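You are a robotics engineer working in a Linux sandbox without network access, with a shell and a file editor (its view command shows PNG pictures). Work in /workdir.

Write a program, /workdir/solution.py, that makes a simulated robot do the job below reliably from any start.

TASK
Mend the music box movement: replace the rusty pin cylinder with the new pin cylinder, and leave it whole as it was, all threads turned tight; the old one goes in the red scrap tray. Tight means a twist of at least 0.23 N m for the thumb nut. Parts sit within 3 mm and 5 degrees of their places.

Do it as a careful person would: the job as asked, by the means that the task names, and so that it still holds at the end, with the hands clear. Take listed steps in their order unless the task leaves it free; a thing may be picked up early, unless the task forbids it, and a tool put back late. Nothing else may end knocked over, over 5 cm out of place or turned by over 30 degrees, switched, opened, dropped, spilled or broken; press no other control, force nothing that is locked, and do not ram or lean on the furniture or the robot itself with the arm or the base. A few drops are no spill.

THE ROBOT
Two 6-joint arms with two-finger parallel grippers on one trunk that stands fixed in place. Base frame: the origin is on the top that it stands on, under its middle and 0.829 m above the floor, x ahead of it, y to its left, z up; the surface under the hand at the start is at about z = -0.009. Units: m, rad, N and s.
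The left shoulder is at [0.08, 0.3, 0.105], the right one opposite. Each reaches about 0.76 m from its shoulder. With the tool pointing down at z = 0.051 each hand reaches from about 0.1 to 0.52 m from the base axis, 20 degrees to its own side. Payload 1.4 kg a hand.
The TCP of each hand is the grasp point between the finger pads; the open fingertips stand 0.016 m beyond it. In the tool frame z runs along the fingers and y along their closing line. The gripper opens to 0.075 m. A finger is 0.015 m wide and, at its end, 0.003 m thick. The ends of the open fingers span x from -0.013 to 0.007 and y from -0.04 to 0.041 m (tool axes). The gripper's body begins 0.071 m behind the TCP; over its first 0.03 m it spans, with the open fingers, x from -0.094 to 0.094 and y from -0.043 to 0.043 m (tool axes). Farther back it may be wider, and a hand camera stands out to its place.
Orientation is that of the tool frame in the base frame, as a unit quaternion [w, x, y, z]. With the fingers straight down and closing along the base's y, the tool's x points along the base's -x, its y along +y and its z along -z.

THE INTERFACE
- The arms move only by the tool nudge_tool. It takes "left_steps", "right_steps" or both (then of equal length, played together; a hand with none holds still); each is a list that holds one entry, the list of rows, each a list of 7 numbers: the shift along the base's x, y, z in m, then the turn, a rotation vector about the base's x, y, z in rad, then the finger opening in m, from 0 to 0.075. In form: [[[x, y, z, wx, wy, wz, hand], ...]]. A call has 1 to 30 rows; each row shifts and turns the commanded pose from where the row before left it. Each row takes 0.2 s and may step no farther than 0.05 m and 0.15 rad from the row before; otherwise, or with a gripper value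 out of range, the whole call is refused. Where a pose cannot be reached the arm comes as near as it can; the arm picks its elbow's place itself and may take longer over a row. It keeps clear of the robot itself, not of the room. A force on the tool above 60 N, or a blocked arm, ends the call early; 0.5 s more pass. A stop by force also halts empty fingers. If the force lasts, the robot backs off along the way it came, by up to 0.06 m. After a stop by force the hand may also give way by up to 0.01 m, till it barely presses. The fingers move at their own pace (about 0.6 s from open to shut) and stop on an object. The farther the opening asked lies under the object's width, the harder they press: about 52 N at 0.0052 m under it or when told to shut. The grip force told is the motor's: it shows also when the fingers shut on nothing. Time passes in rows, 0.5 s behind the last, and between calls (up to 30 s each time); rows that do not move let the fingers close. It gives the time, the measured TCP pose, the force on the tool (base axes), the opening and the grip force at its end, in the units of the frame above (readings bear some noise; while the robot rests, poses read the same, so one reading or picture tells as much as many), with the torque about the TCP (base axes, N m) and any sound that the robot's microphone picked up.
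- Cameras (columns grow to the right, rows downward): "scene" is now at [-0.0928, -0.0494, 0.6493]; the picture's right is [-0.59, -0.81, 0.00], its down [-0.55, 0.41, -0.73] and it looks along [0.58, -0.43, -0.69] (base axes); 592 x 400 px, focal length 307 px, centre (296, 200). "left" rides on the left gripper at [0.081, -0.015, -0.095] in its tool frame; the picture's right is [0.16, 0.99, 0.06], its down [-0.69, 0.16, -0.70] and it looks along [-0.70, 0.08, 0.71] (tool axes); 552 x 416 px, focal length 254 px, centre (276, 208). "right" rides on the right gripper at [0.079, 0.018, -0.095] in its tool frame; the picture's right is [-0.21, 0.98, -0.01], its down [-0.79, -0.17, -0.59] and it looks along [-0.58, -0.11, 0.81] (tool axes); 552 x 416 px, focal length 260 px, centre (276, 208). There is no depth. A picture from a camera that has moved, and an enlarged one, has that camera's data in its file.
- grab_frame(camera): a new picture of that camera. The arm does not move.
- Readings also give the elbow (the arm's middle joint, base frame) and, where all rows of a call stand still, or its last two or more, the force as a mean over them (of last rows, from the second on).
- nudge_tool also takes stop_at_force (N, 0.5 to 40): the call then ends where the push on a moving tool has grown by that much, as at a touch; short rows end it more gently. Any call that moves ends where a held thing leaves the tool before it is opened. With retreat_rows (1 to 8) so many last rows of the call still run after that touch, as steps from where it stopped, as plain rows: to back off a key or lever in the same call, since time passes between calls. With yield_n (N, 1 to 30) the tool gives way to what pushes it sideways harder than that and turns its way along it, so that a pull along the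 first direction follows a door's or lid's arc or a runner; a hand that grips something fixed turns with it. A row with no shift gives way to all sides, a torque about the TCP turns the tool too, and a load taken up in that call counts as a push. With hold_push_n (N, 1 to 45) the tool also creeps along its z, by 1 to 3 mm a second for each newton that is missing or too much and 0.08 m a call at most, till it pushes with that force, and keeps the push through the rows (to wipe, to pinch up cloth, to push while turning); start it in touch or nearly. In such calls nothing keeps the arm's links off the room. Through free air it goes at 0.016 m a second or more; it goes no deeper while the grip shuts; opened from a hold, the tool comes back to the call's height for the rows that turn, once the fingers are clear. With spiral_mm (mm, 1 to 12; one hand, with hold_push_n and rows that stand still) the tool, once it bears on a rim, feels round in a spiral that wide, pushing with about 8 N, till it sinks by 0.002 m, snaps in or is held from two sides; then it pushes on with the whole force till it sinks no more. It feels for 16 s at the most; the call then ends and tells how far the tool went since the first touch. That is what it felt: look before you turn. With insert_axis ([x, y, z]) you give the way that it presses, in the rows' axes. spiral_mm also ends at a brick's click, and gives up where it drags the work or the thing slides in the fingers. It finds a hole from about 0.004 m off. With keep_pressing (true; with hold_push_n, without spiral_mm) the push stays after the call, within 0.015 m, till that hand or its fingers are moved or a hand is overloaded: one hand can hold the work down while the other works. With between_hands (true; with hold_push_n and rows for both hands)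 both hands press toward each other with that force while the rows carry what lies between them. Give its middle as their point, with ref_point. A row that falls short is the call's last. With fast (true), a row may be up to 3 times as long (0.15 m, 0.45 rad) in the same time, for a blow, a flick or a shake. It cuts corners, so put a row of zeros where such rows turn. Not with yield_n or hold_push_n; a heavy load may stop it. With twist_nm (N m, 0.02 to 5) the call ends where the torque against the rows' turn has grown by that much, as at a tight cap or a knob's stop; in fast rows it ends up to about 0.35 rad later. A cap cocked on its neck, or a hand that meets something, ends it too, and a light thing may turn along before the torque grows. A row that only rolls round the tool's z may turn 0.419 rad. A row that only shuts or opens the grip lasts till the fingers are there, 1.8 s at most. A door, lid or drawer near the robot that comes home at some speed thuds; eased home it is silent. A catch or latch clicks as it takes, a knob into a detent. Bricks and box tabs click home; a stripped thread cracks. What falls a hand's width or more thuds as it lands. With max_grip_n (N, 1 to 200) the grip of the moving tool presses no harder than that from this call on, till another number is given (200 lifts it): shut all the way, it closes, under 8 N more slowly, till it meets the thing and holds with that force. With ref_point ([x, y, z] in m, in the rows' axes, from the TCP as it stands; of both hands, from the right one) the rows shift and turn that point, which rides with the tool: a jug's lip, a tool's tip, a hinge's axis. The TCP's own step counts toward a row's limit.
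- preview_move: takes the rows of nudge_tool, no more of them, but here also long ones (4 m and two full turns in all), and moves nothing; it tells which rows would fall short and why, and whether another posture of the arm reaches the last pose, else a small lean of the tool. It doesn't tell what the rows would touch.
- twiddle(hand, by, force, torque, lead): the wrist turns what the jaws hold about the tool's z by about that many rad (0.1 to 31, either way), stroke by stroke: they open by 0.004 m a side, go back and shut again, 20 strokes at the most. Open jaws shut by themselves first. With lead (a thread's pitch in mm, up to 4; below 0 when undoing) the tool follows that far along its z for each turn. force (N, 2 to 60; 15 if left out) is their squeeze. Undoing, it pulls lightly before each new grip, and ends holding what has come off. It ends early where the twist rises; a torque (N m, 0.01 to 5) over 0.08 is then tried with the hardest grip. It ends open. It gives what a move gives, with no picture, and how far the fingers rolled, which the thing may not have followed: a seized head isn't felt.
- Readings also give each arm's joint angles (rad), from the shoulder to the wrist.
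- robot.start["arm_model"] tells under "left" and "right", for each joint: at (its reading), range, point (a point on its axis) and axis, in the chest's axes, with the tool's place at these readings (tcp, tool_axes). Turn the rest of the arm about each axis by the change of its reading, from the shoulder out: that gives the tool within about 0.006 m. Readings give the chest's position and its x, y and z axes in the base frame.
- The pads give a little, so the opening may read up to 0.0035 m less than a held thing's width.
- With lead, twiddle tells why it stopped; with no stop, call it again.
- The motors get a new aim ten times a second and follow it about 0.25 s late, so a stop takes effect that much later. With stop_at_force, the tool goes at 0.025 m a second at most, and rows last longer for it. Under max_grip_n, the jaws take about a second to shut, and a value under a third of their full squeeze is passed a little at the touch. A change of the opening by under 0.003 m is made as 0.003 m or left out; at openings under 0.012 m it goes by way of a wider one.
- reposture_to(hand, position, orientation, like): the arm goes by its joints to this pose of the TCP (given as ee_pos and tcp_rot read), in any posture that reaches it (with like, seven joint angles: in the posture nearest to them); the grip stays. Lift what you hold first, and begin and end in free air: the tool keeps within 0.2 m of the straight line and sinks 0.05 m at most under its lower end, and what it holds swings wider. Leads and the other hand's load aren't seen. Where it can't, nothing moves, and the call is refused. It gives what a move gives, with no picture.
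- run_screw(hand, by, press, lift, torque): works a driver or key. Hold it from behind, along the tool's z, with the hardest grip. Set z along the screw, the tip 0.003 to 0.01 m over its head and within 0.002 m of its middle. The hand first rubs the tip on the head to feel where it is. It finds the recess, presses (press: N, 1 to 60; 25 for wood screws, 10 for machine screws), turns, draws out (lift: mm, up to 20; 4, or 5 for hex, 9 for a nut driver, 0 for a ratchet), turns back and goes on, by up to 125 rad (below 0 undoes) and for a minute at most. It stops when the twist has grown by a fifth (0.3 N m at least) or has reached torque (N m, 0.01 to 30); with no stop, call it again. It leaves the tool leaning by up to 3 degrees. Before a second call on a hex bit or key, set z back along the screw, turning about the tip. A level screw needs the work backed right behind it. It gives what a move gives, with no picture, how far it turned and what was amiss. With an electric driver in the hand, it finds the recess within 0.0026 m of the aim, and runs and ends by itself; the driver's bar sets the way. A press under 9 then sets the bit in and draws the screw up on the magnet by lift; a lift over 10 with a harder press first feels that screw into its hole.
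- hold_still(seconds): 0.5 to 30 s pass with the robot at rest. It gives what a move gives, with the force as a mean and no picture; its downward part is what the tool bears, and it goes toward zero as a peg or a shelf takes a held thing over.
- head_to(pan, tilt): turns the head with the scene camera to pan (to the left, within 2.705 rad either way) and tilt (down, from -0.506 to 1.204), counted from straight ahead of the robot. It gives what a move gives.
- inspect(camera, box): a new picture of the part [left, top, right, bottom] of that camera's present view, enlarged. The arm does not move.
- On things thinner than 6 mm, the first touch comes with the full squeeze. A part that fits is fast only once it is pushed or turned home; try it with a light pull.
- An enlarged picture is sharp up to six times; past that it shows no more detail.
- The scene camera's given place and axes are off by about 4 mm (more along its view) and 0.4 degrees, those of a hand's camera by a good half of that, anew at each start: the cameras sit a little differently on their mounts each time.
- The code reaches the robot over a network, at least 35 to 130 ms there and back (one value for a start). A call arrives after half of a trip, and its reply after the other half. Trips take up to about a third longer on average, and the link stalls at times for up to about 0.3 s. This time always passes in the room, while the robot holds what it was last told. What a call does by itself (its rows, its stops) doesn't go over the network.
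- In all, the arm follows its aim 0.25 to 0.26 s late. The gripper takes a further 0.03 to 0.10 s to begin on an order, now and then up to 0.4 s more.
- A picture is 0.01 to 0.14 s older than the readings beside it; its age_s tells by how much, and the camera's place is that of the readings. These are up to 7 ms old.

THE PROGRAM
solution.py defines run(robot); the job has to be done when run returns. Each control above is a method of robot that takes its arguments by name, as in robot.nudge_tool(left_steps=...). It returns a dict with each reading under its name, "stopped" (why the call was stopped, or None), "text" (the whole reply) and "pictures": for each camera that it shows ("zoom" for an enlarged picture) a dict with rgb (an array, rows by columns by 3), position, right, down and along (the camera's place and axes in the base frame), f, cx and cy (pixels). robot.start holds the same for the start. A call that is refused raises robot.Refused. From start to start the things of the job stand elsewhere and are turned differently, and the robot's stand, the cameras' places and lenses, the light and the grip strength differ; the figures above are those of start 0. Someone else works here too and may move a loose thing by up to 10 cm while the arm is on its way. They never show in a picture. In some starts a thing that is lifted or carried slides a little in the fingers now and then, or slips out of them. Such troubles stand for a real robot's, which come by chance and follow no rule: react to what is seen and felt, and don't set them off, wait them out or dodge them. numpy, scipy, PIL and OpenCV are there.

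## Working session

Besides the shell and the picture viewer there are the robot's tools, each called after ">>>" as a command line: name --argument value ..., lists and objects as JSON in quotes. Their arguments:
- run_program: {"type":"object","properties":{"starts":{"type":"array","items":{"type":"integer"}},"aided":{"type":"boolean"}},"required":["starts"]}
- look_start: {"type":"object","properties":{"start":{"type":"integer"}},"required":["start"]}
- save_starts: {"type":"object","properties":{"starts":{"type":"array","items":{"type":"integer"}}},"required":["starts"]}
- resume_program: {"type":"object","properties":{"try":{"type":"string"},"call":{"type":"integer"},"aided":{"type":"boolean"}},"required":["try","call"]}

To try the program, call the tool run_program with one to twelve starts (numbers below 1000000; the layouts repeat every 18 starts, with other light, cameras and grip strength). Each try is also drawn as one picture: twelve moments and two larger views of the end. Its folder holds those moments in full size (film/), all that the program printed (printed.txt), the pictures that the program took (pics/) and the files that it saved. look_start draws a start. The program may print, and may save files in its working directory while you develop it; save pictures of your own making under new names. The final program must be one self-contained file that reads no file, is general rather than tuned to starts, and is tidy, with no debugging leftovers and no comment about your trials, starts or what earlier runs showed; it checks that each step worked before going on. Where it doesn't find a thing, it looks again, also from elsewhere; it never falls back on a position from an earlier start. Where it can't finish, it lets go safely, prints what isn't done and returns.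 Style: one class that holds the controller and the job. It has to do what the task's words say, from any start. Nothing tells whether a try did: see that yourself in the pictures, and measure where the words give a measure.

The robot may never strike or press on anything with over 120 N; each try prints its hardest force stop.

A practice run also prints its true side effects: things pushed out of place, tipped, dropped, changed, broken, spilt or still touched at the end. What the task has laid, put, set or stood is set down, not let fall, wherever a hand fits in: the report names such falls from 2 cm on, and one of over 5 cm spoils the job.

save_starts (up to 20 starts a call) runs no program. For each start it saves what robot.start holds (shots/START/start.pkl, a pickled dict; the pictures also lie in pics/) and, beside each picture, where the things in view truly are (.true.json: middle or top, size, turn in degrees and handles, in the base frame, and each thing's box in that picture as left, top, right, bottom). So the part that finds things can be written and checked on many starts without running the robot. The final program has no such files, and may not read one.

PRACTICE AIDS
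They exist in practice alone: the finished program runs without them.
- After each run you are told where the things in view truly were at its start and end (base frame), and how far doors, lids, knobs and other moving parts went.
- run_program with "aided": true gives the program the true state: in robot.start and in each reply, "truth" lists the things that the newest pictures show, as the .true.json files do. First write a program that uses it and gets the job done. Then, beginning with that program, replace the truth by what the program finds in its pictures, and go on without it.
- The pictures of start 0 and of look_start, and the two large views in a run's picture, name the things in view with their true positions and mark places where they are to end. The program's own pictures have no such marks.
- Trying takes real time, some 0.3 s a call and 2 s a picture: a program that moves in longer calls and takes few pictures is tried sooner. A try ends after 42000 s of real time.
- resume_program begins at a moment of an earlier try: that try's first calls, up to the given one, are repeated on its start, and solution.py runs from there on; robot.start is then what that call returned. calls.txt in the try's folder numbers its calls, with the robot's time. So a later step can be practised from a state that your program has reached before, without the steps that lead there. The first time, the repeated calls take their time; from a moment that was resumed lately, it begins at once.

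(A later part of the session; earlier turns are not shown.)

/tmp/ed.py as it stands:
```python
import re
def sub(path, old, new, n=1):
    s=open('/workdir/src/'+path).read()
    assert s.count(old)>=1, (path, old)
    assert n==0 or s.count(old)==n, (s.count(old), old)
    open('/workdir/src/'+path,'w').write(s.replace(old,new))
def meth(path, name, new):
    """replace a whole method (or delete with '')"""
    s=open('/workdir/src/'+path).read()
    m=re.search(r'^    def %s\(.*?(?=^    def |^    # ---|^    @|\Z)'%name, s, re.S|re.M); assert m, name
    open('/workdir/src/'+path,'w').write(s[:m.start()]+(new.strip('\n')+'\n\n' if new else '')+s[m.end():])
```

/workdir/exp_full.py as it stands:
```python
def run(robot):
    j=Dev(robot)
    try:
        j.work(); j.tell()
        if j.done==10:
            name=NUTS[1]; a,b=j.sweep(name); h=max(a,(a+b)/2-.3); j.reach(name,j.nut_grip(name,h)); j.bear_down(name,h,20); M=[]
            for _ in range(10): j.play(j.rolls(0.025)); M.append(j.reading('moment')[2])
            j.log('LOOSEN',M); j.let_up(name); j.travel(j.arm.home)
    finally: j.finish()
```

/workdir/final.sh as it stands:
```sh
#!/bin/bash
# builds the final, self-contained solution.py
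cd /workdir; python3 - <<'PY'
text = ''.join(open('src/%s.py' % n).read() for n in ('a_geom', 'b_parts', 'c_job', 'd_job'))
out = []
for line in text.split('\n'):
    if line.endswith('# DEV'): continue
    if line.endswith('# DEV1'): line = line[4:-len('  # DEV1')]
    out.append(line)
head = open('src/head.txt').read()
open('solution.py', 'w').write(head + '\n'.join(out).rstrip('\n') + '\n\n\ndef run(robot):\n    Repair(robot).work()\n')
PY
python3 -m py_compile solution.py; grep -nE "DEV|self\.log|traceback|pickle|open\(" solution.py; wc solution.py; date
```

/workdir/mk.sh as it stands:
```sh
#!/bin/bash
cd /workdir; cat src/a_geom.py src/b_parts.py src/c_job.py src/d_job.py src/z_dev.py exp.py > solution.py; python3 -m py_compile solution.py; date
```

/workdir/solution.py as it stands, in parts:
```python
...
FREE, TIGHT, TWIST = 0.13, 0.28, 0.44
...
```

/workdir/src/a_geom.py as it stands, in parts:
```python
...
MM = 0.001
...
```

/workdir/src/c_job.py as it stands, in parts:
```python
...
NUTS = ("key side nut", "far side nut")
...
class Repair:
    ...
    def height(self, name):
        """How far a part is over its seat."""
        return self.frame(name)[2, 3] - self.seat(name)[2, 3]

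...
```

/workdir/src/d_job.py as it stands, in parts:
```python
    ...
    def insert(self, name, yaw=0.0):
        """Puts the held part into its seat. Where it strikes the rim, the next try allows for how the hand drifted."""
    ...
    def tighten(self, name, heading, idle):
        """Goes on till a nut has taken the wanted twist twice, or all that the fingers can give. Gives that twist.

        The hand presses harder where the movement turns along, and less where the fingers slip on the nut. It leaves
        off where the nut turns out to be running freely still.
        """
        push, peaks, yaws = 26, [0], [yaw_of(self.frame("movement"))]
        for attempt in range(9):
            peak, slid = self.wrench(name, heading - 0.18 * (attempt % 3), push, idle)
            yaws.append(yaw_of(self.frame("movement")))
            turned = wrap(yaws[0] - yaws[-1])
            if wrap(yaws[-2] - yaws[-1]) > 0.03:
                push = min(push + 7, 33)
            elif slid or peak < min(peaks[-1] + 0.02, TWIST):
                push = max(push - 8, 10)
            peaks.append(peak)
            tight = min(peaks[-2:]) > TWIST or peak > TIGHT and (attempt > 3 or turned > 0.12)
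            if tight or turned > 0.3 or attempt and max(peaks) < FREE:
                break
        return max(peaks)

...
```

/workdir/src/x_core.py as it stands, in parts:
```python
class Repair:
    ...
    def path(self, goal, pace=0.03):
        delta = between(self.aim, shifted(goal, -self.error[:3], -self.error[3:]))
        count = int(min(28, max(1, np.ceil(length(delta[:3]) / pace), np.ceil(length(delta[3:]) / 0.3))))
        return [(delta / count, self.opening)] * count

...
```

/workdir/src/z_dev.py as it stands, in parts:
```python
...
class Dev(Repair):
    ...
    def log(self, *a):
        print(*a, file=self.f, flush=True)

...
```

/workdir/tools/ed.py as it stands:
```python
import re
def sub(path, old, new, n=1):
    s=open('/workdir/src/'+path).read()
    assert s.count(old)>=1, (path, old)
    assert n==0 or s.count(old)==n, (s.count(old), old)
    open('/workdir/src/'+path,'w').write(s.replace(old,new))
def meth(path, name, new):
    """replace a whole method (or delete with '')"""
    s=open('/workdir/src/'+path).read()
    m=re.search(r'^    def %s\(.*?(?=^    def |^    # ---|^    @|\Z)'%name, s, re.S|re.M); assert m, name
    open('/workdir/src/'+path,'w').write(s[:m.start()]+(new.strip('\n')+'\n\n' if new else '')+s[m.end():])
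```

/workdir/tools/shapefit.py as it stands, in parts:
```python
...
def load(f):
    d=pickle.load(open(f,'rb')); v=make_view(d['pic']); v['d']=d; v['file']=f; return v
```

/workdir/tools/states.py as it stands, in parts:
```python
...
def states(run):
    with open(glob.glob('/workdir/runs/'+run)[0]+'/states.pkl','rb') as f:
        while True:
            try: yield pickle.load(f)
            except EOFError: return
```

```bash
cd /workdir && ./lgs 056_start101 283 300 190; echo ....; ./lgs 056_start101 400 416 190; python3 - <<'E'
import glob,re,numpy as np,pickle
out=[]
for d in sorted(glob.glob('runs/05[46]_*')):
    t=open(d+'/log.txt').read()
    m=re.findall(r'music \[(.*?)\] y(-?\d+)',t)
    st=[]
    with open(d+'/states.pkl','rb') as f:
        try:
            while True:
                n,s=pickle.load(f)
                q=[x for x in s['truth'] or [] if 'movement' in x['name'] and 'centre' in x]
                if q: st.append((q[0]['centre'],q[0]['yaw']))
        except EOFError: pass
    out.append('%s %.0fmm %.0f°'%(d[-8:],1000*np.linalg.norm(np.subtract(st[0][0],st[-1][0])),st[-1][1]-st[0][1]))
print('; '.join(out))
E
```

```text
#283 far side [0 0 0.1] S0.82 hand [-2.1 -0.1 9.1]
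LINE [0.5 -1.1 1.4] [0.1 -0.6 0]
 #284 r=[0.4 -1.1 1.2] [0 -0.5 -0.1] n12 op0 -> [381.7 -26.8 91.3] [-0.9 -1.2 155] F [-2 -1 -2] Mz 0.02 op 22.2 31 
 #285 r=[0.1 -0.7 1.3] [0.1 -0.3 -0.1] n12 op0 -> [381.5 -28.9 94.2] [-0.9 -1.4 155] F [2 2 0] Mz 0.0 op 22.2 32 
#286 movement [0.6 -0.3 0.1] [0 0 -0.1] S0.75 hand [21.1 55.7 88.4]
#287 far side [0 0 0] S0.82 hand [-2.1 -0.1 9.1]
LINE [1 0.3 -0.3] [0.2 -0.1 0]
 #288 r=[0.9 0.2 -0.4] [0.1 -0.2 -0.1] n12 op0 -> [382.4 -28.5 94] [-0.6 -1.9 154.9] F [0 0 -1] Mz -0.03 op 22.2 32 
#289 movement [-0.2 -0.3 -0.3] [0 0.1 0] S0.75 hand [20 57.2 88.2]
#290 far side [0 0 0] S0.81 hand [-2.1 -0.1 9.1]
LINE [-0.4 0.1 -0.5] [0 0.3 0]
 #291 r=[0 0 -14.5] [0 0 0] n10 op0 -> [381.3 -27.6 81.3] [-0.6 -1.7 155.2] F [-1 0 -1] Mz -0.03 op 22.2 32 
#292 movement [-0.6 0.8 0.1] [0 0.1 0.1] S0.75 hand [20.5 57.3 75.7]
#293 far side [0.2 -0.1 0.3] [-0.2 -0.1 0] S0.79 hand [-1.9 -0.1 8.8]
SINK [-0.2 0 5.4] [-0.2 0 5.4]
 #294 tw r=[-4.1 -0.9 -2.7] [6 -3.4 -223.3] n10 op0 -> [378.7 -27 77.7] [-0.6 -0.7 -67.6] F [5 4 4] Mz 0.07 op 22.2 32 
 #295 r=[4.1 0.9 4.8] [-6 3.4 223.3] n24 op37 -> [382.7 -29.4 81.7] [-0.8 -1.8 154.7] F [0 1 0] Mz -0.02 op 37.2 0 
#296 far side [0 2.5 -0.6] S0.81 hand [-5.2 -3.1 9.9]
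 #297 r=[-1.1 3.6 -1.3] [-0.1 0.1 0] n12 op37 -> [382.4 -24.7 83.3] [-0.5 -2.2 154.6] F [2 0 0] Mz 0.01 op 37.2 0 
 #298 r=[-0.6 -0.1 -1.9] [-0.1 0.3 0.1] n12 op37 -> [380.6 -24.5 81.7] [-0.6 -1.7 154.9] F [-2 -2 -1] Mz 0.02 op 37.2 0 
#299 far side [-0.4 0.1 -0.2] S0.80 hand [-1.8 0 9.6]
 #300 g40 r=[-16.2 -2.6 -39] [-2.1 6.8 0.1] n2 op0 -> [379.6 -24 79.2] [-0.6 -1.2 154.9] F [-1 -2 10] Mz -0.04 op 21.9 32 
....
#400 key side [0 0 0] [0 0.1 0] S0.77 hand [-1.3 -0.1 8.6]
LINE [-1.2 0.6 0.9] [-0.2 0.3 0]
 #401 r=[-0.9 0.4 0.4] [-0.2 0 0.1] n12 op0 -> [361.1 -149.1 89.9] [-0.9 -1.5 141.6] F [-1 0 -1] Mz 0.0 op 21.9 31 
#402 movement [-0.6 0.4 -0.1] [0.1 0 0.1] S0.77 hand [-34.7 -52.8 86.9]
#403 key side [0 0 0] S0.77 hand [-1.3 -0.1 8.6]
LINE [-0.7 1.4 0.7] [0.3 0.2 0]
 #404 r=[-0.2 0.7 0.2] [0.2 0 0.1] n12 op0 -> [360.8 -148.6 90] [-0.5 -1.5 141.5] F [-2 -2 -1] Mz 0.04 op 21.9 31 
#405 movement [0.1 -0.4 0.2] [-0.1 0 0] S0.78 hand [-33.3 -52 87.3]
#406 key side [0 0 0] S0.79 hand [-1.3 -0.1 8.6]
LINE [-0.2 0.5 0.6] [0 0.2 0]
 #407 r=[0 0 -14.5] [0 0 0] n10 op0 -> [361.9 -148 79.1] [-0.2 -1.9 141.7] F [1 2 0] Mz -0.02 op 21.9 32 
#408 movement [0.6 0 0.1] [0.1 -0.4 -0.1] S0.76 hand [-33.1 -51 76.6]
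#409 key side [0.1 0 0.1] [-0.3 -0.2 0] S0.81 hand [-1.3 -0.2 8.5]
SINK [-0.1 0.4 5.5] [-0.1 0.4 5.5]
 #410 tw r=[-4.4 0 -2.8] [6 -4.8 -223.3] n10 op0 -> [357.1 -150.8 75.2] [-2.7 -0.2 -81.2] F [4 0 3] Mz 0.09 op 21.9 32 
 #411 r=[4.4 0 5] [-6 4.8 223.3] n24 op37 -> [361.5 -147.4 78] [-0.7 -1.7 141.9] F [-1 -1 -2] Mz 0.01 op 36.9 0 
#412 key side [-1.5 -2.6 -0.8] S0.79 hand [-0.4 2.9 8.2]
 #413 r=[0 -2.3 0.2] [-0.6 -0.3 0.1] n12 op37 -> [362.9 -149.6 78.9] [-1.1 -2.1 141.7] F [-2 0 -2] Mz -0.02 op 36.9 0 
 #414 r=[-1.2 -0.6 -0.5] [0 0.1 0] n12 op37 -> [360.9 -151 78.3] [-1 -1.7 141.7] F [0 0 -1] Mz -0.04 op 36.9 0 
#415 key side [0.3 -0.5 0] S0.79 hand [-1.2 -0.1 8.6]
 #416 g40 r=[-17.6 0.3 -29.3] [-0.1 6.5 0.1] n2 op0 -> [359.6 -150 77.1] [-1 -1.4 141.7] F [-2 0 11] Mz -0.02 op 22.2 31 
_start74 5mm -1°; _start85 6mm -6°; _start87 3mm -1°; _start89 4mm 0°; _start90 2mm -1°; _start92 4mm -1°; _start93 3mm -1°; _start94 4mm -1°; _start95 4mm 0°; _start96 2mm 0°; _start97 2mm 0°; _start98 6mm 0°; start101 4mm -8°; start112 3mm -1°; start113 4mm -1°; start114 5mm -1°; start115 1mm -1°; start116 4mm 0°; start117 6mm 0°; start118 4mm -2°; start119 5mm -2°; start120 1mm -1°; start122 3mm -1°; start124 4mm 0°
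```

```bash
cd /workdir && cat > exp.py <<'E'
class Early(Dev):
    faked = False
    def stroke(self, name, start, end, slow=False, **options):
        if end < start and name == NUTS[1] and not self.faked and self.done == 6 and self.height(name) < 2.2 * MM:
            self.faked = True; self.log('FAKE STOP'); return None
        return super().stroke(name, start, end, slow, **options)
E
sed 's/j=Dev(robot)/j=Early(robot)/' exp_full.py >> exp.py; ./mk.sh
```

```text
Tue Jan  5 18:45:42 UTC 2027
```

>>> run_program --starts '[114,122,24,30]' --aided true

```text
start 114: the program ran to its end; ended at 935 s after 516 calls; force stops 0; side effects: none; picture: runs/060_start114/film.png
truly, at the start (base frame, m): new pin cylinder middle [0.306, -0.371, 0.024], turned -101.0 degrees; bearing keeper middle [0.357, -0.177, 0.056], turned -97.0 degrees; thumb nut middle [0.356, -0.115, 0.058], turned 25.0 degrees; thumb nut middle [0.341, -0.236, 0.058], turned -151.0 degrees; rusty pin cylinder middle [0.349, -0.176, 0.043], turned -97.0 degrees; red scrap tray top [0.216, -0.351, 0.006], turned -101.0 degrees; hair dryer switch middle [0.417, 0.248, 0.042], turned to -0.0 degrees (shut 0.0, open 50.0); hair dryer middle [0.394, 0.219, 0.03], turned -101.0 degrees; nail lamp button middle [0.504, -0.317, 0.103], slid to -0.0 (shut 0.0, open 0.003); hot roller middle [0.435, 0.302, 0.024], turned 79.0 degrees; nail lamp middle [0.495, -0.259, 0.047], turned -101.0 degrees; music box movement middle [0.344, -0.175, 0.032], turned -97.0 degrees; repair board middle [0.283, -0.249, 0.011], turned -101.0 degrees; roller heater switch middle [0.494, 0.108, 0.022], turned to -0.0 degrees (shut 0.0, open 50.0); roller heater lid middle [0.577, 0.168, 0.096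], turned to -0.0 degrees (shut 0.0, open 95.0); toothbrush charger middle [0.485, -0.441, 0.011], turned -101.0 degrees
truly, at the end (base frame, m): new pin cylinder middle [0.352, -0.179, 0.043], turned -99.0 degrees; bearing keeper middle [0.361, -0.18, 0.056], turned -99.0 degrees; thumb nut middle [0.361, -0.118, 0.057], turned 82.0 degrees; thumb nut middle [0.342, -0.239, 0.057], turned -79.0 degrees; rusty pin cylinder middle [0.219, -0.349, 0.018], turned 80.0 degrees; red scrap tray top [0.217, -0.351, 0.006], turned -101.0 degrees; hair dryer switch middle [0.417, 0.248, 0.042], turned to -0.0 degrees (shut 0.0, open 50.0); hair dryer middle [0.394, 0.219, 0.03], turned -101.0 degrees; hot roller middle [0.435, 0.302, 0.024], turned 79.0 degrees; repair board middle [0.284, -0.25, 0.011], turned -101.0 degrees; music box movement middle [0.347, -0.178, 0.032], turned -99.0 degrees; nail lamp button middle [0.504, -0.317, 0.103], slid to -0.0 (shut 0.0, open 0.003); red scrap tray middle [0.217, -0.351, 0.009], turned -101.0 degrees; roller heater switch middle [0.494, 0.108, 0.022], turned to -0.0 degrees (shut 0.0, open 50.0); roller heater lid middle [0.577, 0.168, 0.096], turned to -0.0 degrees (shut 0.0, open 95.0); nail lamp middle [0.495, -0.259, 0.047], turned -101.0 degrees
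truly, parts that move: hair dryer switch turns from 0 (shut) to 50 (open) degrees: -0 at the start, -0 to -0 on the way, -0 at the end; nail lamp button slides from 0 (shut) to 3 (open) mm: -0 at the start, -0 to -0 on the way, -0 at the end; roller heater switch turns from 0 (shut) to 50 (open) degrees: -0 at the start, -0 to -0 on the way, -0 at the end; roller heater lid turns from 0 (shut) to 95 (open) degrees: -0 at the start, -0 to -0 on the way, -0 at the end; wax heat dial turns from 0 (shut) to 140 (open) degrees: 0 at the start, 0 to 0 on the way, 0 at the end; cleaner start button slides from 0 (shut) to 3 (open) mm: -0 at the start, -0 to -0 on the way, -0 at the end; curling wand switch turns from 0 (shut) to 50 (open) degrees: -0 at the start, -0 to -0 on the way, -0 at the end
The rusty cylinder is in the tray, the new one and the keeper are in place, and the nuts are tight: 0.54 and 0.48 N m.

start 122: the program ran to its end; ended at 1138 s after 644 calls; force stops 0; side effects: none; picture: runs/060_start122/film.png
truly, at the start (base frame, m): new pin cylinder middle [0.392, -0.378, 0.032], turned -86.0 degrees; bearing keeper middle [0.388, -0.157, 0.067], turned -88.0 degrees; thumb nut middle [0.377, -0.092, 0.068], turned -175.0 degrees; thumb nut middle [0.381, -0.223, 0.068], turned -88.0 degrees; rusty pin cylinder middle [0.379, -0.157, 0.052], turned -88.0 degrees; red scrap tray top [0.292, -0.381, 0.012], turned -86.0 degrees; hair dryer switch middle [0.34, 0.257, 0.047], turned to -0.0 degrees (shut 0.0, open 50.0); hot roller middle [0.344, 0.315, 0.03], turned 94.0 degrees; repair board middle [0.334, -0.257, 0.018], turned -86.0 degrees; roller heater lid middle [0.514, 0.22, 0.101], turned to -0.0 degrees (shut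 0.0, open 95.0); hair dryer middle [0.325, 0.223, 0.036], turned -86.0 degrees; cleaner start button middle [0.412, 0.409, 0.025], slid to -0.0 (shut 0.0, open 0.003); roller heater middle [0.515, 0.22, 0.035], turned -86.0 degrees; nail lamp button middle [0.565, -0.268, 0.109], slid to -0.0 (shut 0.0, open 0.003); music box movement middle [0.374, -0.157, 0.04], turned -88.0 degrees; red scrap tray middle [0.292, -0.381, 0.016], turned -86.0 degrees
truly, at the end (base frame, m): new pin cylinder middle [0.377, -0.159, 0.052], turned -89.0 degrees; bearing keeper middle [0.387, -0.159, 0.067], turned -89.0 degrees; thumb nut middle [0.376, -0.093, 0.068], turned -170.0 degrees; thumb nut middle [0.379, -0.225, 0.068], turned -40.0 degrees; rusty pin cylinder middle [0.295, -0.382, 0.025], turned 95.0 degrees; red scrap tray top [0.291, -0.382, 0.012], turned -86.0 degrees; hair dryer switch middle [0.34, 0.257, 0.047], turned to -0.0 degrees (shut 0.0, open 50.0); hot roller middle [0.344, 0.315, 0.03], turned 94.0 degrees; roller heater lid middle [0.514, 0.22, 0.101], turned to -0.0 degrees (shut 0.0, open 95.0); repair board middle [0.334, -0.258, 0.018], turned -86.0 degrees; hair dryer middle [0.325, 0.223, 0.036], turned -86.0 degrees; cleaner start button middle [0.412, 0.409, 0.025], slid to -0.0 (shut 0.0, open 0.003); red scrap tray middle [0.291, -0.382, 0.016], turned -86.0 degrees; roller heater middle [0.515, 0.22, 0.035], turned -86.0 degrees; hair dryer cord middle [0.554, 0.369, 0.055]; roller heater switch middle [0.449, 0.141, 0.028], turned to -0.0 degrees (shut 0.0, open 50.0)
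truly, parts that move: hair dryer switch turns from 0 (shut) to 50 (open) degrees: -0 at the start, -0 to -0 on the way, -0 at the end; roller heater lid turns from 0 (shut) to 95 (open) degrees: -0 at the start, -0 to -0 on the way, -0 at the end; cleaner start button slides from 0 (shut) to 3 (open) mm: -0 at the start, -0 to -0 on the way, -0 at the end; nail lamp button slides from 0 (shut) to 3 (open) mm: -0 at the start, -0 to -0 on the way, -0 at the end; wax heat dial turns from 0 (shut) to 140 (open) degrees: 0 at the start, 0 to 0 on the way, 0 at the end; roller heater switch turns from 0 (shut) to 50 (open) degrees: -0 at the start, -0 to -0 on the way, -0 at the end; curling wand switch turns from 0 (shut) to 50 (open) degrees: -0 at the start, -0 to -0 on the way, -0 at the end
Trying again: the key side nut is not where it was.
The rusty cylinder is in the tray, the new one and the keeper are in place, and the nuts are tight: 0.55 and 0.45 N m.

start 24: the program ran to its end; ended at 926 s after 516 calls; force stops 0; side effects: none; picture: runs/060_start24/film.png
truly, at the start (base frame, m): new pin cylinder middle [0.306, -0.371, 0.024], turned -101.0 degrees; bearing keeper middle [0.357, -0.177, 0.056], turned -97.0 degrees; thumb nut middle [0.356, -0.115, 0.058], turned 25.0 degrees; thumb nut middle [0.341, -0.236, 0.058], turned -151.0 degrees; rusty pin cylinder middle [0.349, -0.176, 0.043], turned -97.0 degrees; red scrap tray top [0.216, -0.351, 0.006], turned -101.0 degrees; hair dryer switch middle [0.417, 0.248, 0.042], turned to -0.0 degrees (shut 0.0, open 50.0); hair dryer middle [0.394, 0.219, 0.03], turned -101.0 degrees; nail lamp button middle [0.504, -0.317, 0.103], slid to -0.0 (shut 0.0, open 0.003); hot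 roller middle [0.435, 0.302, 0.024], turned 79.0 degrees; nail lamp middle [0.495, -0.259, 0.047], turned -101.0 degrees; music box movement middle [0.344, -0.175, 0.032], turned -97.0 degrees; repair board middle [0.283, -0.249, 0.011], turned -101.0 degrees; roller heater switch middle [0.494, 0.108, 0.022], turned to -0.0 degrees (shut 0.0, open 50.0); roller heater lid middle [0.577, 0.168, 0.096], turned to -0.0 degrees (shut 0.0, open 95.0); toothbrush charger middle [0.485, -0.441, 0.011], turned -101.0 degrees
truly, at the end (base frame, m): new pin cylinder middle [0.349, -0.179, 0.043], turned -98.0 degrees; bearing keeper middle [0.358, -0.181, 0.056], turned -98.0 degrees; thumb nut middle [0.358, -0.119, 0.057], turned 10.0 degrees; thumb nut middle [0.34, -0.24, 0.057], turned -90.0 degrees; rusty pin cylinder middle [0.218, -0.351, 0.018], turned 80.0 degrees; red scrap tray top [0.216, -0.352, 0.006], turned -101.0 degrees; hair dryer switch middle [0.417, 0.248, 0.042], turned to -0.0 degrees (shut 0.0, open 50.0); hair dryer middle [0.394, 0.219, 0.03], turned -101.0 degrees; hot roller middle [0.435, 0.302, 0.024], turned 79.0 degrees; repair board middle [0.283, -0.25, 0.011], turned -101.0 degrees; music box movement middle [0.344, -0.179, 0.032], turned -98.0 degrees; nail lamp button middle [0.504, -0.317, 0.103], slid to -0.0 (shut 0.0, open 0.003); red scrap tray middle [0.216, -0.352, 0.009], turned -101.0 degrees; roller heater switch middle [0.494, 0.108, 0.022], turned to -0.0 degrees (shut 0.0, open 50.0); roller heater lid middle [0.577, 0.168, 0.096], turned to -0.0 degrees (shut 0.0, open 95.0); nail lamp middle [0.495, -0.259, 0.047], turned -101.0 degrees
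truly, parts that move: hair dryer switch turns from 0 (shut) to 50 (open) degrees: -0 at the start, -0 to -0 on the way, -0 at the end; nail lamp button slides from 0 (shut) to 3 (open) mm: -0 at the start, -0 to -0 on the way, -0 at the end; roller heater switch turns from 0 (shut) to 50 (open) degrees: -0 at the start, -0 to -0 on the way, -0 at the end; roller heater lid turns from 0 (shut) to 95 (open) degrees: -0 at the start, -0 to -0 on the way, -0 at the end; wax heat dial turns from 0 (shut) to 140 (open) degrees: 0 at the start, 0 to 0 on the way, 0 at the end; cleaner start button slides from 0 (shut) to 3 (open) mm: -0 at the start, -0 to -0 on the way, -0 at the end; curling wand switch turns from 0 (shut) to 50 (open) degrees: -0 at the start, -0 to -0 on the way, -0 at the end
The rusty cylinder is in the tray, the new one and the keeper are in place, and the nuts are tight: 0.48 and 0.51 N m.

start 30: the program ran to its end; ended at 1080 s after 604 calls; force stops 0; side effects: none; picture: runs/060_start30/film.png
truly, at the start (base frame, m): new pin cylinder middle [0.343, -0.371, 0.029], turned -95.0 degrees; bearing keeper middle [0.375, -0.146, 0.063], turned -99.0 degrees; thumb nut middle [0.376, -0.082, 0.064], turned -99.0 degrees; thumb nut middle [0.357, -0.207, 0.065], turned -14.0 degrees; rusty pin cylinder middle [0.366, -0.145, 0.049], turned -99.0 degrees; red scrap tray top [0.247, -0.359, 0.009], turned -95.0 degrees; hair dryer switch middle [0.389, 0.261, 0.045], turned to -0.0 degrees (shut 0.0, open 50.0); hot roller middle [0.402, 0.317, 0.028], turned 85.0 degrees; hair dryer middle [0.369, 0.23, 0.034], turned -95.0 degrees; nail lamp button middle [0.533, -0.292, 0.107], slid to -0.0 (shut 0.0, open 0.003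); repair board middle [0.306, -0.246, 0.015], turned -95.0 degrees; nail lamp middle [0.518, -0.235, 0.05], turned -95.0 degrees; roller heater lid middle [0.556, 0.198, 0.099], turned to -0.0 degrees (shut 0.0, open 95.0); music box movement middle [0.361, -0.144, 0.037], turned -99.0 degrees; red scrap tray middle [0.247, -0.359, 0.013], turned -95.0 degrees; roller heater switch middle [0.48, 0.129, 0.026], turned to -0.0 degrees (shut 0.0, open 50.0)
truly, at the end (base frame, m): new pin cylinder middle [0.363, -0.145, 0.049], turned -99.0 degrees; bearing keeper middle [0.372, -0.147, 0.063], turned -99.0 degrees; thumb nut middle [0.373, -0.083, 0.064], turned 129.0 degrees; thumb nut middle [0.352, -0.208, 0.064], turned 24.0 degrees; rusty pin cylinder middle [0.248, -0.36, 0.022], turned 85.0 degrees; red scrap tray top [0.246, -0.359, 0.009], turned -95.0 degrees; hair dryer switch middle [0.389, 0.261, 0.045], turned to -0.0 degrees (shut 0.0, open 50.0); hot roller middle [0.402, 0.317, 0.028], turned 85.0 degrees; hair dryer middle [0.369, 0.23, 0.034], turned -95.0 degrees; repair board middle [0.305, -0.247, 0.015], turned -95.0 degrees; red scrap tray middle [0.246, -0.359, 0.013], turned -95.0 degrees; roller heater lid middle [0.556, 0.198, 0.099], turned to -0.0 degrees (shut 0.0, open 95.0); music box movement middle [0.357, -0.144, 0.037], turned -100.0 degrees; roller heater switch middle [0.48, 0.129, 0.026], turned to -0.0 degrees (shut 0.0, open 50.0); roller heater middle [0.557, 0.198, 0.033], turned -95.0 degrees; nail lamp button middle [0.533, -0.292, 0.107], slid to -0.0 (shut 0.0, open 0.003)
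truly, parts that move: hair dryer switch turns from 0 (shut) to 50 (open) degrees: -0 at the start, -0 to -0 on the way, -0 at the end; nail lamp button slides from 0 (shut) to 3 (open) mm: -0 at the start, -0 to -0 on the way, -0 at the end; roller heater lid turns from 0 (shut) to 95 (open) degrees: -0 at the start, -0 to -0 on the way, -0 at the end; roller heater switch turns from 0 (shut) to 50 (open) degrees: -0 at the start, -0 to -0 on the way, -0 at the end; wax heat dial turns from 0 (shut) to 140 (open) degrees: 0 at the start, 0 to 0 on the way, 0 at the end; ultrasonic cleaner lid turns from 0 (shut) to 100 (open) degrees: -0 at the start, -0 to -0 on the way, -0 at the end; curling wand switch turns from 0 (shut) to 50 (open) degrees: -0 at the start, -0 to -0 on the way, -0 at the end
The rusty cylinder is in the tray, the new one and the keeper are in place, and the nuts are tight: 0.41 and 0.47 N m.
```

```bash
cd /workdir && for s in 114 122 24 30; do echo "-- $s"; ./lg 060_start$s | grep "FAKE\|TWISTS\|LOOSEN\|===== [67]"; done
```

```text
-- 114
===== 6 screw_on far side nut after call 271
FAKE STOP
TWISTS 26 [0.01 0.04 0.05 0.05 0.04 0.08] 0.07 
TWISTS 26 [0.06 0.04 0.04 0.06 0.04 0.0] 0.07 
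TWISTS 26 [0.15 0.24 0.34 0.42 0.39 0.47] 0.08 
TWISTS 26 [0.26 0.46 0.52] 0.08 
TWISTS 26 [0.3 0.5 0.58] 0.08 
===== 7 screw_on key side nut after call 402
TWISTS 26 [0.16 0.21 0.38 0.36 0.49 0.46] 0.08 
TWISTS 26 [0.34 0.55] 0.08 
LOOSEN [-0.23 -0.28 -0.34 -0.45 -0.46 -0.48 -0.46 -0.59 -0.45 -0.41]
-- 122
===== 6 screw_on far side nut after call 270
FAKE STOP
TWISTS 26 [0.02 -0.01 0.06 0.0 0.0 -0.03] 0.08 
TWISTS 26 [-0.02 0.03 0.01 0.04 0.03 0.1] 0.08 
TWISTS 26 [0.11 0.15 0.26 0.21 0.26 0.22] 0.08 
TWISTS 26 [0.35 0.48 0.22 0.18 0.26 0.21] 0.08 
TWISTS 26 [0.12 0.17 0.31 0.27 0.36 0.33] 0.08 
TWISTS 18 [0.18 0.18 0.15 0.47 0.62] 0.08 
TWISTS 18 [0.33 0.47 0.6] 0.08 
===== 7 screw_on key side nut after call 429
TWISTS 26 [0.08 0.07 0.19 0.19 0.16 0.24] 0.07 
TWISTS 26 [0.29 0.38 0.22 0.23 0.25 0.29] 0.07 
TWISTS 26 [0.35 0.51 0.38] 0.07 
TWISTS 26 [0.36 0.29 0.24 0.19 0.32 0.29] 0.07 
TWISTS 18 [0.24 0.26 0.25 0.3 0.31 0.34] 0.07 
LOOSEN [-0.13 -0.32 -0.35 -0.37 -0.39 -0.29 -0.4 -0.42 -0.38 -0.45]
-- 24
===== 6 screw_on far side nut after call 260
FAKE STOP
TWISTS 26 [0.03 0.02 0.06 0.02 0.04 0.03] 0.08 
TWISTS 26 [0.05 0.05 0.01 0.07 0.02 0.07] 0.08 
TWISTS 26 [0.13 0.16 0.28 0.23 0.29 0.34] 0.08 
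TWISTS 26 [0.17 0.14 0.24 0.38 0.42 0.41] 0.08 
TWISTS 26 [0.21 0.26 0.38 0.38 0.49 0.47] 0.08 
TWISTS 26 [0.24 0.38 0.56] 0.08 
===== 7 screw_on key side nut after call 398
TWISTS 26 [0.14 0.26 0.27 0.42 0.42 0.44] 0.08 
TWISTS 26 [0.12 0.21 0.36 0.54] 0.08 
TWISTS 26 [0.3 0.44 0.57] 0.08 
LOOSEN [-0.1 -0.14 -0.23 -0.24 -0.37 -0.28 -0.29 -0.35 -0.38 -0.41]
-- 30
===== 6 screw_on far side nut after call 258
FAKE STOP
TWISTS 26 [-0.06 -0.02 -0.01] 0.06 slid
TWISTS 18 [-0.01 -0.06 -0.01 -0.06 -0.02 -0.02] 0.06 
TWISTS 26 [0.05 -0.03] 0.08 slid
TWISTS 18 [0.06 0.16 0.16 0.25 0.26 0.32] 0.08 
TWISTS 18 [-0.02 0.18 0.26 0.36 0.4] 0.08 slid
TWISTS 10 [0.19 0.32 0.4 0.42 0.34 0.34] 0.08 
TWISTS 10 [0.22 0.43 0.4 0.26 0.18 0.05] 0.08 
===== 7 screw_on key side nut after call 408
TWISTS 26 [-0.01 -0.02] 0.06 slid
TWISTS 18 [0.18 0.24 0.3 0.34 0.4 0.46] 0.06 
TWISTS 18 [0.1 0.24 0.34 0.44 0.3 0.2] 0.06 slid
TWISTS 10 [0.3 0.4 0.36 0.28 0.16 0.16] 0.06 
TWISTS 10 [0.26 0.24 0.14 0.08 0.22 0.28] 0.06 
TWISTS 10 [0.06 0.1 0.18 0.44 0.5] 0.06 
LOOSEN [-0.2 -0.28 -0.24 -0.32 -0.31 -0.37 -0.48 -0.45 -0.43 -0.46]
```

```bash
cd /workdir && python3 - <<'E'
import sys; sys.path.insert(0,'tools')
from ed import *
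sub('d_job.py','''            if tight or turned > 0.3 or attempt and max(peaks) < FREE:
''','''            free = attempt and not slid and max(peaks) < FREE
            if tight or free or turned > 0.3:
''')
E
cp exp_full.py exp.py; ./final.sh; awk 'length>120' solution.py | head; rm -rf src_bak061; cp -r src src_bak061; cp solution.py solution_061.py
```

```text
 1682 10034 84343 solution.py
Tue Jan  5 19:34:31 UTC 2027
```

>>> run_program --starts '[125,126,127,128,129,130,131,132,133,134,135,136]'

```text
start 125: the program ran to its end; ended at 876 s after 480 calls; force stops 0; side effects: none; picture: runs/061_start125/film.png
truly, at the start (base frame, m): new pin cylinder middle [0.39, -0.334, 0.024], turned -83.0 degrees; bearing keeper middle [0.364, -0.156, 0.059], turned -96.0 degrees; thumb nut middle [0.362, -0.091, 0.06], turned -97.0 degrees; thumb nut middle [0.348, -0.218, 0.06], turned -96.0 degrees; rusty pin cylinder middle [0.355, -0.155, 0.045], turned -96.0 degrees; red scrap tray top [0.294, -0.343, 0.005], turned -83.0 degrees; roller heater lid middle [0.481, 0.267, 0.095], turned to -0.0 degrees (shut 0.0, open 95.0); hair dryer switch middle [0.304, 0.294, 0.041], turned to -0.0 degrees (shut 0.0, open 50.0); roller heater middle [0.481, 0.267, 0.029], turned -83.0 degrees; hot roller middle [0.305, 0.351, 0.024], turned 97.0 degrees; roller heater switch middle [0.42, 0.184, 0.022], turned to -0.0 degrees (shut 0.0, open 50.0); repair board middle [0.328, -0.22, 0.011], turned -83.0 degrees; red scrap tray middle [0.294, -0.343, 0.009], turned -83.0 degrees; hair dryer middle [0.291, 0.259, 0.029], turned -83.0 degrees; nail lamp button middle [0.559, -0.217, 0.102], slid to -0.0 (shut 0.0, open 0.003); hair dryer cord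 middle [0.511, 0.418, 0.049]
truly, at the end (base frame, m): new pin cylinder middle [0.356, -0.155, 0.045], turned -97.0 degrees; bearing keeper middle [0.365, -0.157, 0.059], turned -96.0 degrees; thumb nut middle [0.363, -0.092, 0.06], turned -166.0 degrees; thumb nut middle [0.348, -0.219, 0.06], turned -129.0 degrees; rusty pin cylinder middle [0.294, -0.343, 0.018], turned 98.0 degrees; red scrap tray top [0.294, -0.343, 0.005], turned -83.0 degrees; roller heater lid middle [0.481, 0.267, 0.095], turned to -0.0 degrees (shut 0.0, open 95.0); hair dryer switch middle [0.304, 0.294, 0.041], turned to -0.0 degrees (shut 0.0, open 50.0); roller heater middle [0.481, 0.267, 0.029], turned -83.0 degrees; hot roller middle [0.305, 0.351, 0.024], turned 97.0 degrees; roller heater switch middle [0.42, 0.184, 0.022], turned to -0.0 degrees (shut 0.0, open 50.0); red scrap tray middle [0.294, -0.343, 0.009], turned -83.0 degrees; repair board middle [0.328, -0.22, 0.011], turned -83.0 degrees; hair dryer middle [0.291, 0.259, 0.029], turned -83.0 degrees; hair dryer cord middle [0.511, 0.418, 0.049]; cleaner start button middle [0.368, 0.45, 0.019], slid to -0.0 (shut 0.0, open 0.003)
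truly, parts that move: roller heater lid turns from 0 (shut) to 95 (open) degrees: -0 at the start, -0 to -0 on the way, -0 at the end; hair dryer switch turns from 0 (shut) to 50 (open) degrees: -0 at the start, -0 to -0 on the way, -0 at the end; roller heater switch turns from 0 (shut) to 50 (open) degrees: -0 at the start, -0 to -0 on the way, -0 at the end; nail lamp button slides from 0 (shut) to 3 (open) mm: -0 at the start, -0 to -0 on the way, -0 at the end; cleaner start button slides from 0 (shut) to 3 (open) mm: -0 at the start, -0 to -0 on the way, -0 at the end; wax heat dial turns from 0 (shut) to 140 (open) degrees: 0 at the start, 0 to 0 on the way, 0 at the end; curling wand switch turns from 0 (shut) to 50 (open) degrees: -0 at the start, -0 to -0 on the way, -0 at the end
The rusty cylinder is in the tray, the new one and the keeper are in place, and the nuts are tight: 0.51 and 0.51 N m.

start 126: the program ran to its end; ended at 892 s after 496 calls; force stops 0; side effects: none; picture: runs/061_start126/film.png
truly, at the start (base frame, m): new pin cylinder middle [0.328, -0.382, 0.022], turned -93.0 degrees; bearing keeper middle [0.32, -0.17, 0.056], turned -82.0 degrees; thumb nut middle [0.302, -0.108, 0.058], turned 149.0 degrees; thumb nut middle [0.32, -0.234, 0.057], turned -82.0 degrees; rusty pin cylinder middle [0.311, -0.171, 0.042], turned -82.0 degrees; red scrap tray top [0.231, -0.374, 0.002], turned -93.0 degrees; hair dryer switch middle [0.348, 0.252, 0.038], turned to -0.0 degrees (shut 0.0, open 50.0); hot roller middle [0.358, 0.309, 0.021], turned 87.0 degrees; nail lamp button middle [0.514, -0.295, 0.1], slid to -0.0 (shut 0.0, open 0.003); hair dryer middle [0.329, 0.22, 0.026], turned -93.0 degrees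; cleaner start button middle [0.437, 0.395, 0.016], slid to -0.0 (shut 0.0, open 0.003); nail lamp middle [0.497, -0.239, 0.043], turned -93.0 degrees; roller heater lid middle [0.517, 0.196, 0.092], turned to -0.0 degrees (shut 0.0, open 95.0); repair board middle [0.286, -0.258, 0.008], turned -93.0 degrees; music box movement middle [0.305, -0.172, 0.03], turned -82.0 degrees; ultrasonic cleaner lid middle [0.511, 0.441, 0.09], turned to -0.0 degrees (shut 0.0, open 100.0)
truly, at the end (base frame, m): new pin cylinder middle [0.309, -0.172, 0.042], turned -83.0 degrees; bearing keeper middle [0.318, -0.171, 0.056], turned -82.0 degrees; thumb nut middle [0.301, -0.109, 0.057], turned 51.0 degrees; thumb nut middle [0.317, -0.236, 0.057], turned -172.0 degrees; rusty pin cylinder middle [0.231, -0.375, 0.015], turned 88.0 degrees; red scrap tray top [0.231, -0.375, 0.002], turned -93.0 degrees; hair dryer switch middle [0.348, 0.252, 0.038], turned to -0.0 degrees (shut 0.0, open 50.0); hot roller middle [0.358, 0.309, 0.021], turned 87.0 degrees; hair dryer middle [0.329, 0.22, 0.026], turned -93.0 degrees; cleaner start button middle [0.437, 0.395, 0.016], slid to -0.0 (shut 0.0, open 0.003); repair board middle [0.285, -0.259, 0.008], turned -93.0 degrees; roller heater lid middle [0.517, 0.196, 0.092], turned to -0.0 degrees (shut 0.0, open 95.0); music box movement middle [0.304, -0.173, 0.03], turned -83.0 degrees; red scrap tray middle [0.231, -0.375, 0.006], turned -93.0 degrees; ultrasonic cleaner lid middle [0.511, 0.441, 0.09], turned to -0.0 degrees (shut 0.0, open 100.0); nail lamp button middle [0.514, -0.295, 0.1], slid to -0.0 (shut 0.0, open 0.003)
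truly, parts that move: hair dryer switch turns from 0 (shut) to 50 (open) degrees: -0 at the start, -0 to -0 on the way, -0 at the end; nail lamp button slides from 0 (shut) to 3 (open) mm: -0 at the start, -0 to -0 on the way, -0 at the end; cleaner start button slides from 0 (shut) to 3 (open) mm: -0 at the start, -0 to -0 on the way, -0 at the end; roller heater lid turns from 0 (shut) to 95 (open) degrees: -0 at the start, -0 to -0 on the way, -0 at the end; ultrasonic cleaner lid turns from 0 (shut) to 100 (open) degrees: -0 at the start, -0 to -0 on the way, -0 at the end; wax heat dial turns from 0 (shut) to 140 (open) degrees: 0 at the start, 0 to 0 on the way, 0 at the end; curling wand switch turns from 0 (shut) to 50 (open) degrees: -0 at the start, -0 to -0 on the way, -0 at the end
The rusty cylinder is in the tray, the new one and the keeper are in place, and the nuts are tight: 0.52 and 0.55 N m.

start 127: the program ran to its end; ended at 857 s after 448 calls; force stops 0; side effects: none; picture: runs/061_start127/film.png
truly, at the start (base frame, m): new pin cylinder middle [0.288, -0.454, 0.024], turned -99.0 degrees; bearing keeper middle [0.312, -0.234, 0.058], turned -112.0 degrees; thumb nut middle [0.327, -0.171, 0.059], turned -112.0 degrees; thumb nut middle [0.279, -0.29, 0.06], turned -162.0 degrees; rusty pin cylinder middle [0.303, -0.231, 0.044], turned -112.0 degrees; hot roller middle [0.391, 0.23, 0.023], turned 81.0 degrees; nail lamp middle [0.47, -0.329, 0.046], turned -99.0 degrees; cleaner start button middle [0.478, 0.308, 0.018], slid to -0.0 (shut 0.0, open 0.003); hair dryer switch middle [0.375, 0.175, 0.041], turned to -0.0 degrees (shut 0.0, open 50.0); music box movement middle [0.298, -0.229, 0.033], turned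 -112.0 degrees; ultrasonic cleaner lid middle [0.556, 0.346, 0.092], turned to -0.0 degrees (shut 0.0, open 100.0); hair dryer middle [0.353, 0.145, 0.029], turned -99.0 degrees; ultrasonic cleaner middle [0.552, 0.347, 0.041], turned -99.0 degrees; repair board middle [0.258, -0.326, 0.011], turned -99.0 degrees; wax heat dial middle [0.406, -0.106, 0.033], turned to 0.0 degrees (shut 0.0, open 140.0); nail lamp cord middle [0.6, -0.27, 0.074]
truly, at the end (base frame, m): new pin cylinder middle [0.303, -0.233, 0.044], turned -113.0 degrees; bearing keeper middle [0.311, -0.236, 0.058], turned -112.0 degrees; thumb nut middle [0.328, -0.173, 0.059], turned -180.0 degrees; thumb nut middle [0.278, -0.292, 0.059], turned 114.0 degrees; hot roller middle [0.391, 0.23, 0.023], turned 81.0 degrees; cleaner start button middle [0.478, 0.308, 0.018], slid to -0.0 (shut 0.0, open 0.003); music box movement middle [0.298, -0.23, 0.033], turned -113.0 degrees; hair dryer switch middle [0.375, 0.175, 0.041], turned to -0.0 degrees (shut 0.0, open 50.0); repair board middle [0.258, -0.327, 0.011], turned -99.0 degrees; ultrasonic cleaner lid middle [0.556, 0.346, 0.092], turned to -0.0 degrees (shut 0.0, open 100.0); hair dryer middle [0.353, 0.145, 0.029], turned -99.0 degrees; ultrasonic cleaner middle [0.552, 0.347, 0.041], turned -99.0 degrees; nail lamp middle [0.47, -0.329, 0.046], turned -99.0 degrees; music box leaflet middle [0.389, 0.515, 0.126], turned -99.0 degrees; wax heat dial middle [0.406, -0.106, 0.033], turned to 0.0 degrees (shut 0.0, open 140.0); hair dryer cord middle [0.607, 0.238, 0.049]
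truly, parts that move: cleaner start button slides from 0 (shut) to 3 (open) mm: -0 at the start, -0 to -0 on the way, -0 at the end; hair dryer switch turns from 0 (shut) to 50 (open) degrees: -0 at the start, -0 to -0 on the way, -0 at the end; ultrasonic cleaner lid turns from 0 (shut) to 100 (open) degrees: -0 at the start, -0 to -0 on the way, -0 at the end; wax heat dial turns from 0 (shut) to 140 (open) degrees: 0 at the start, 0 to 0 on the way, 0 at the end; curling wand switch turns from 0 (shut) to 50 (open) degrees: -0 at the start, -0 to -0 on the way, -0 at the end
The rusty cylinder is in the tray, the new one and the keeper are in place, and the nuts are tight: 0.49 and 0.51 N m.

start 128: the program ran to its end; ended at 860 s after 511 calls; force stops 0; side effects: none; picture: runs/061_start128/film.png
truly, at the start (base frame, m): new pin cylinder middle [0.383, -0.37, 0.021], turned -86.0 degrees; bearing keeper middle [0.35, -0.187, 0.055], turned -99.0 degrees; thumb nut middle [0.351, -0.123, 0.056], turned -99.0 degrees; thumb nut middle [0.331, -0.248, 0.057], turned 146.0 degrees; rusty pin cylinder middle [0.341, -0.185, 0.042], turned -99.0 degrees; red scrap tray top [0.287, -0.375, 0.002], turned -86.0 degrees; hair dryer switch middle [0.323, 0.26, 0.038], turned to -0.0 degrees (shut 0.0, open 50.0); roller heater lid middle [0.498, 0.225, 0.092], turned to -0.0 degrees (shut 0.0, open 95.0); hot roller middle [0.326, 0.317, 0.021], turned 94.0 degrees; repair board middle [0.326, -0.254, 0.008], turned -86.0 degrees; cleaner start button middle [0.393, 0.413, 0.016], slid to -0.0 (shut 0.0, open 0.003); nail lamp button middle [0.557, -0.261, 0.1], slid to -0.0 (shut 0.0, open 0.003); roller heater middle [0.499, 0.226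, 0.026], turned -86.0 degrees; hair dryer middle [0.309, 0.226, 0.027], turned -86.0 degrees; music box movement middle [0.335, -0.184, 0.03], turned -99.0 degrees; hair dryer cord middle [0.535, 0.375, 0.046]
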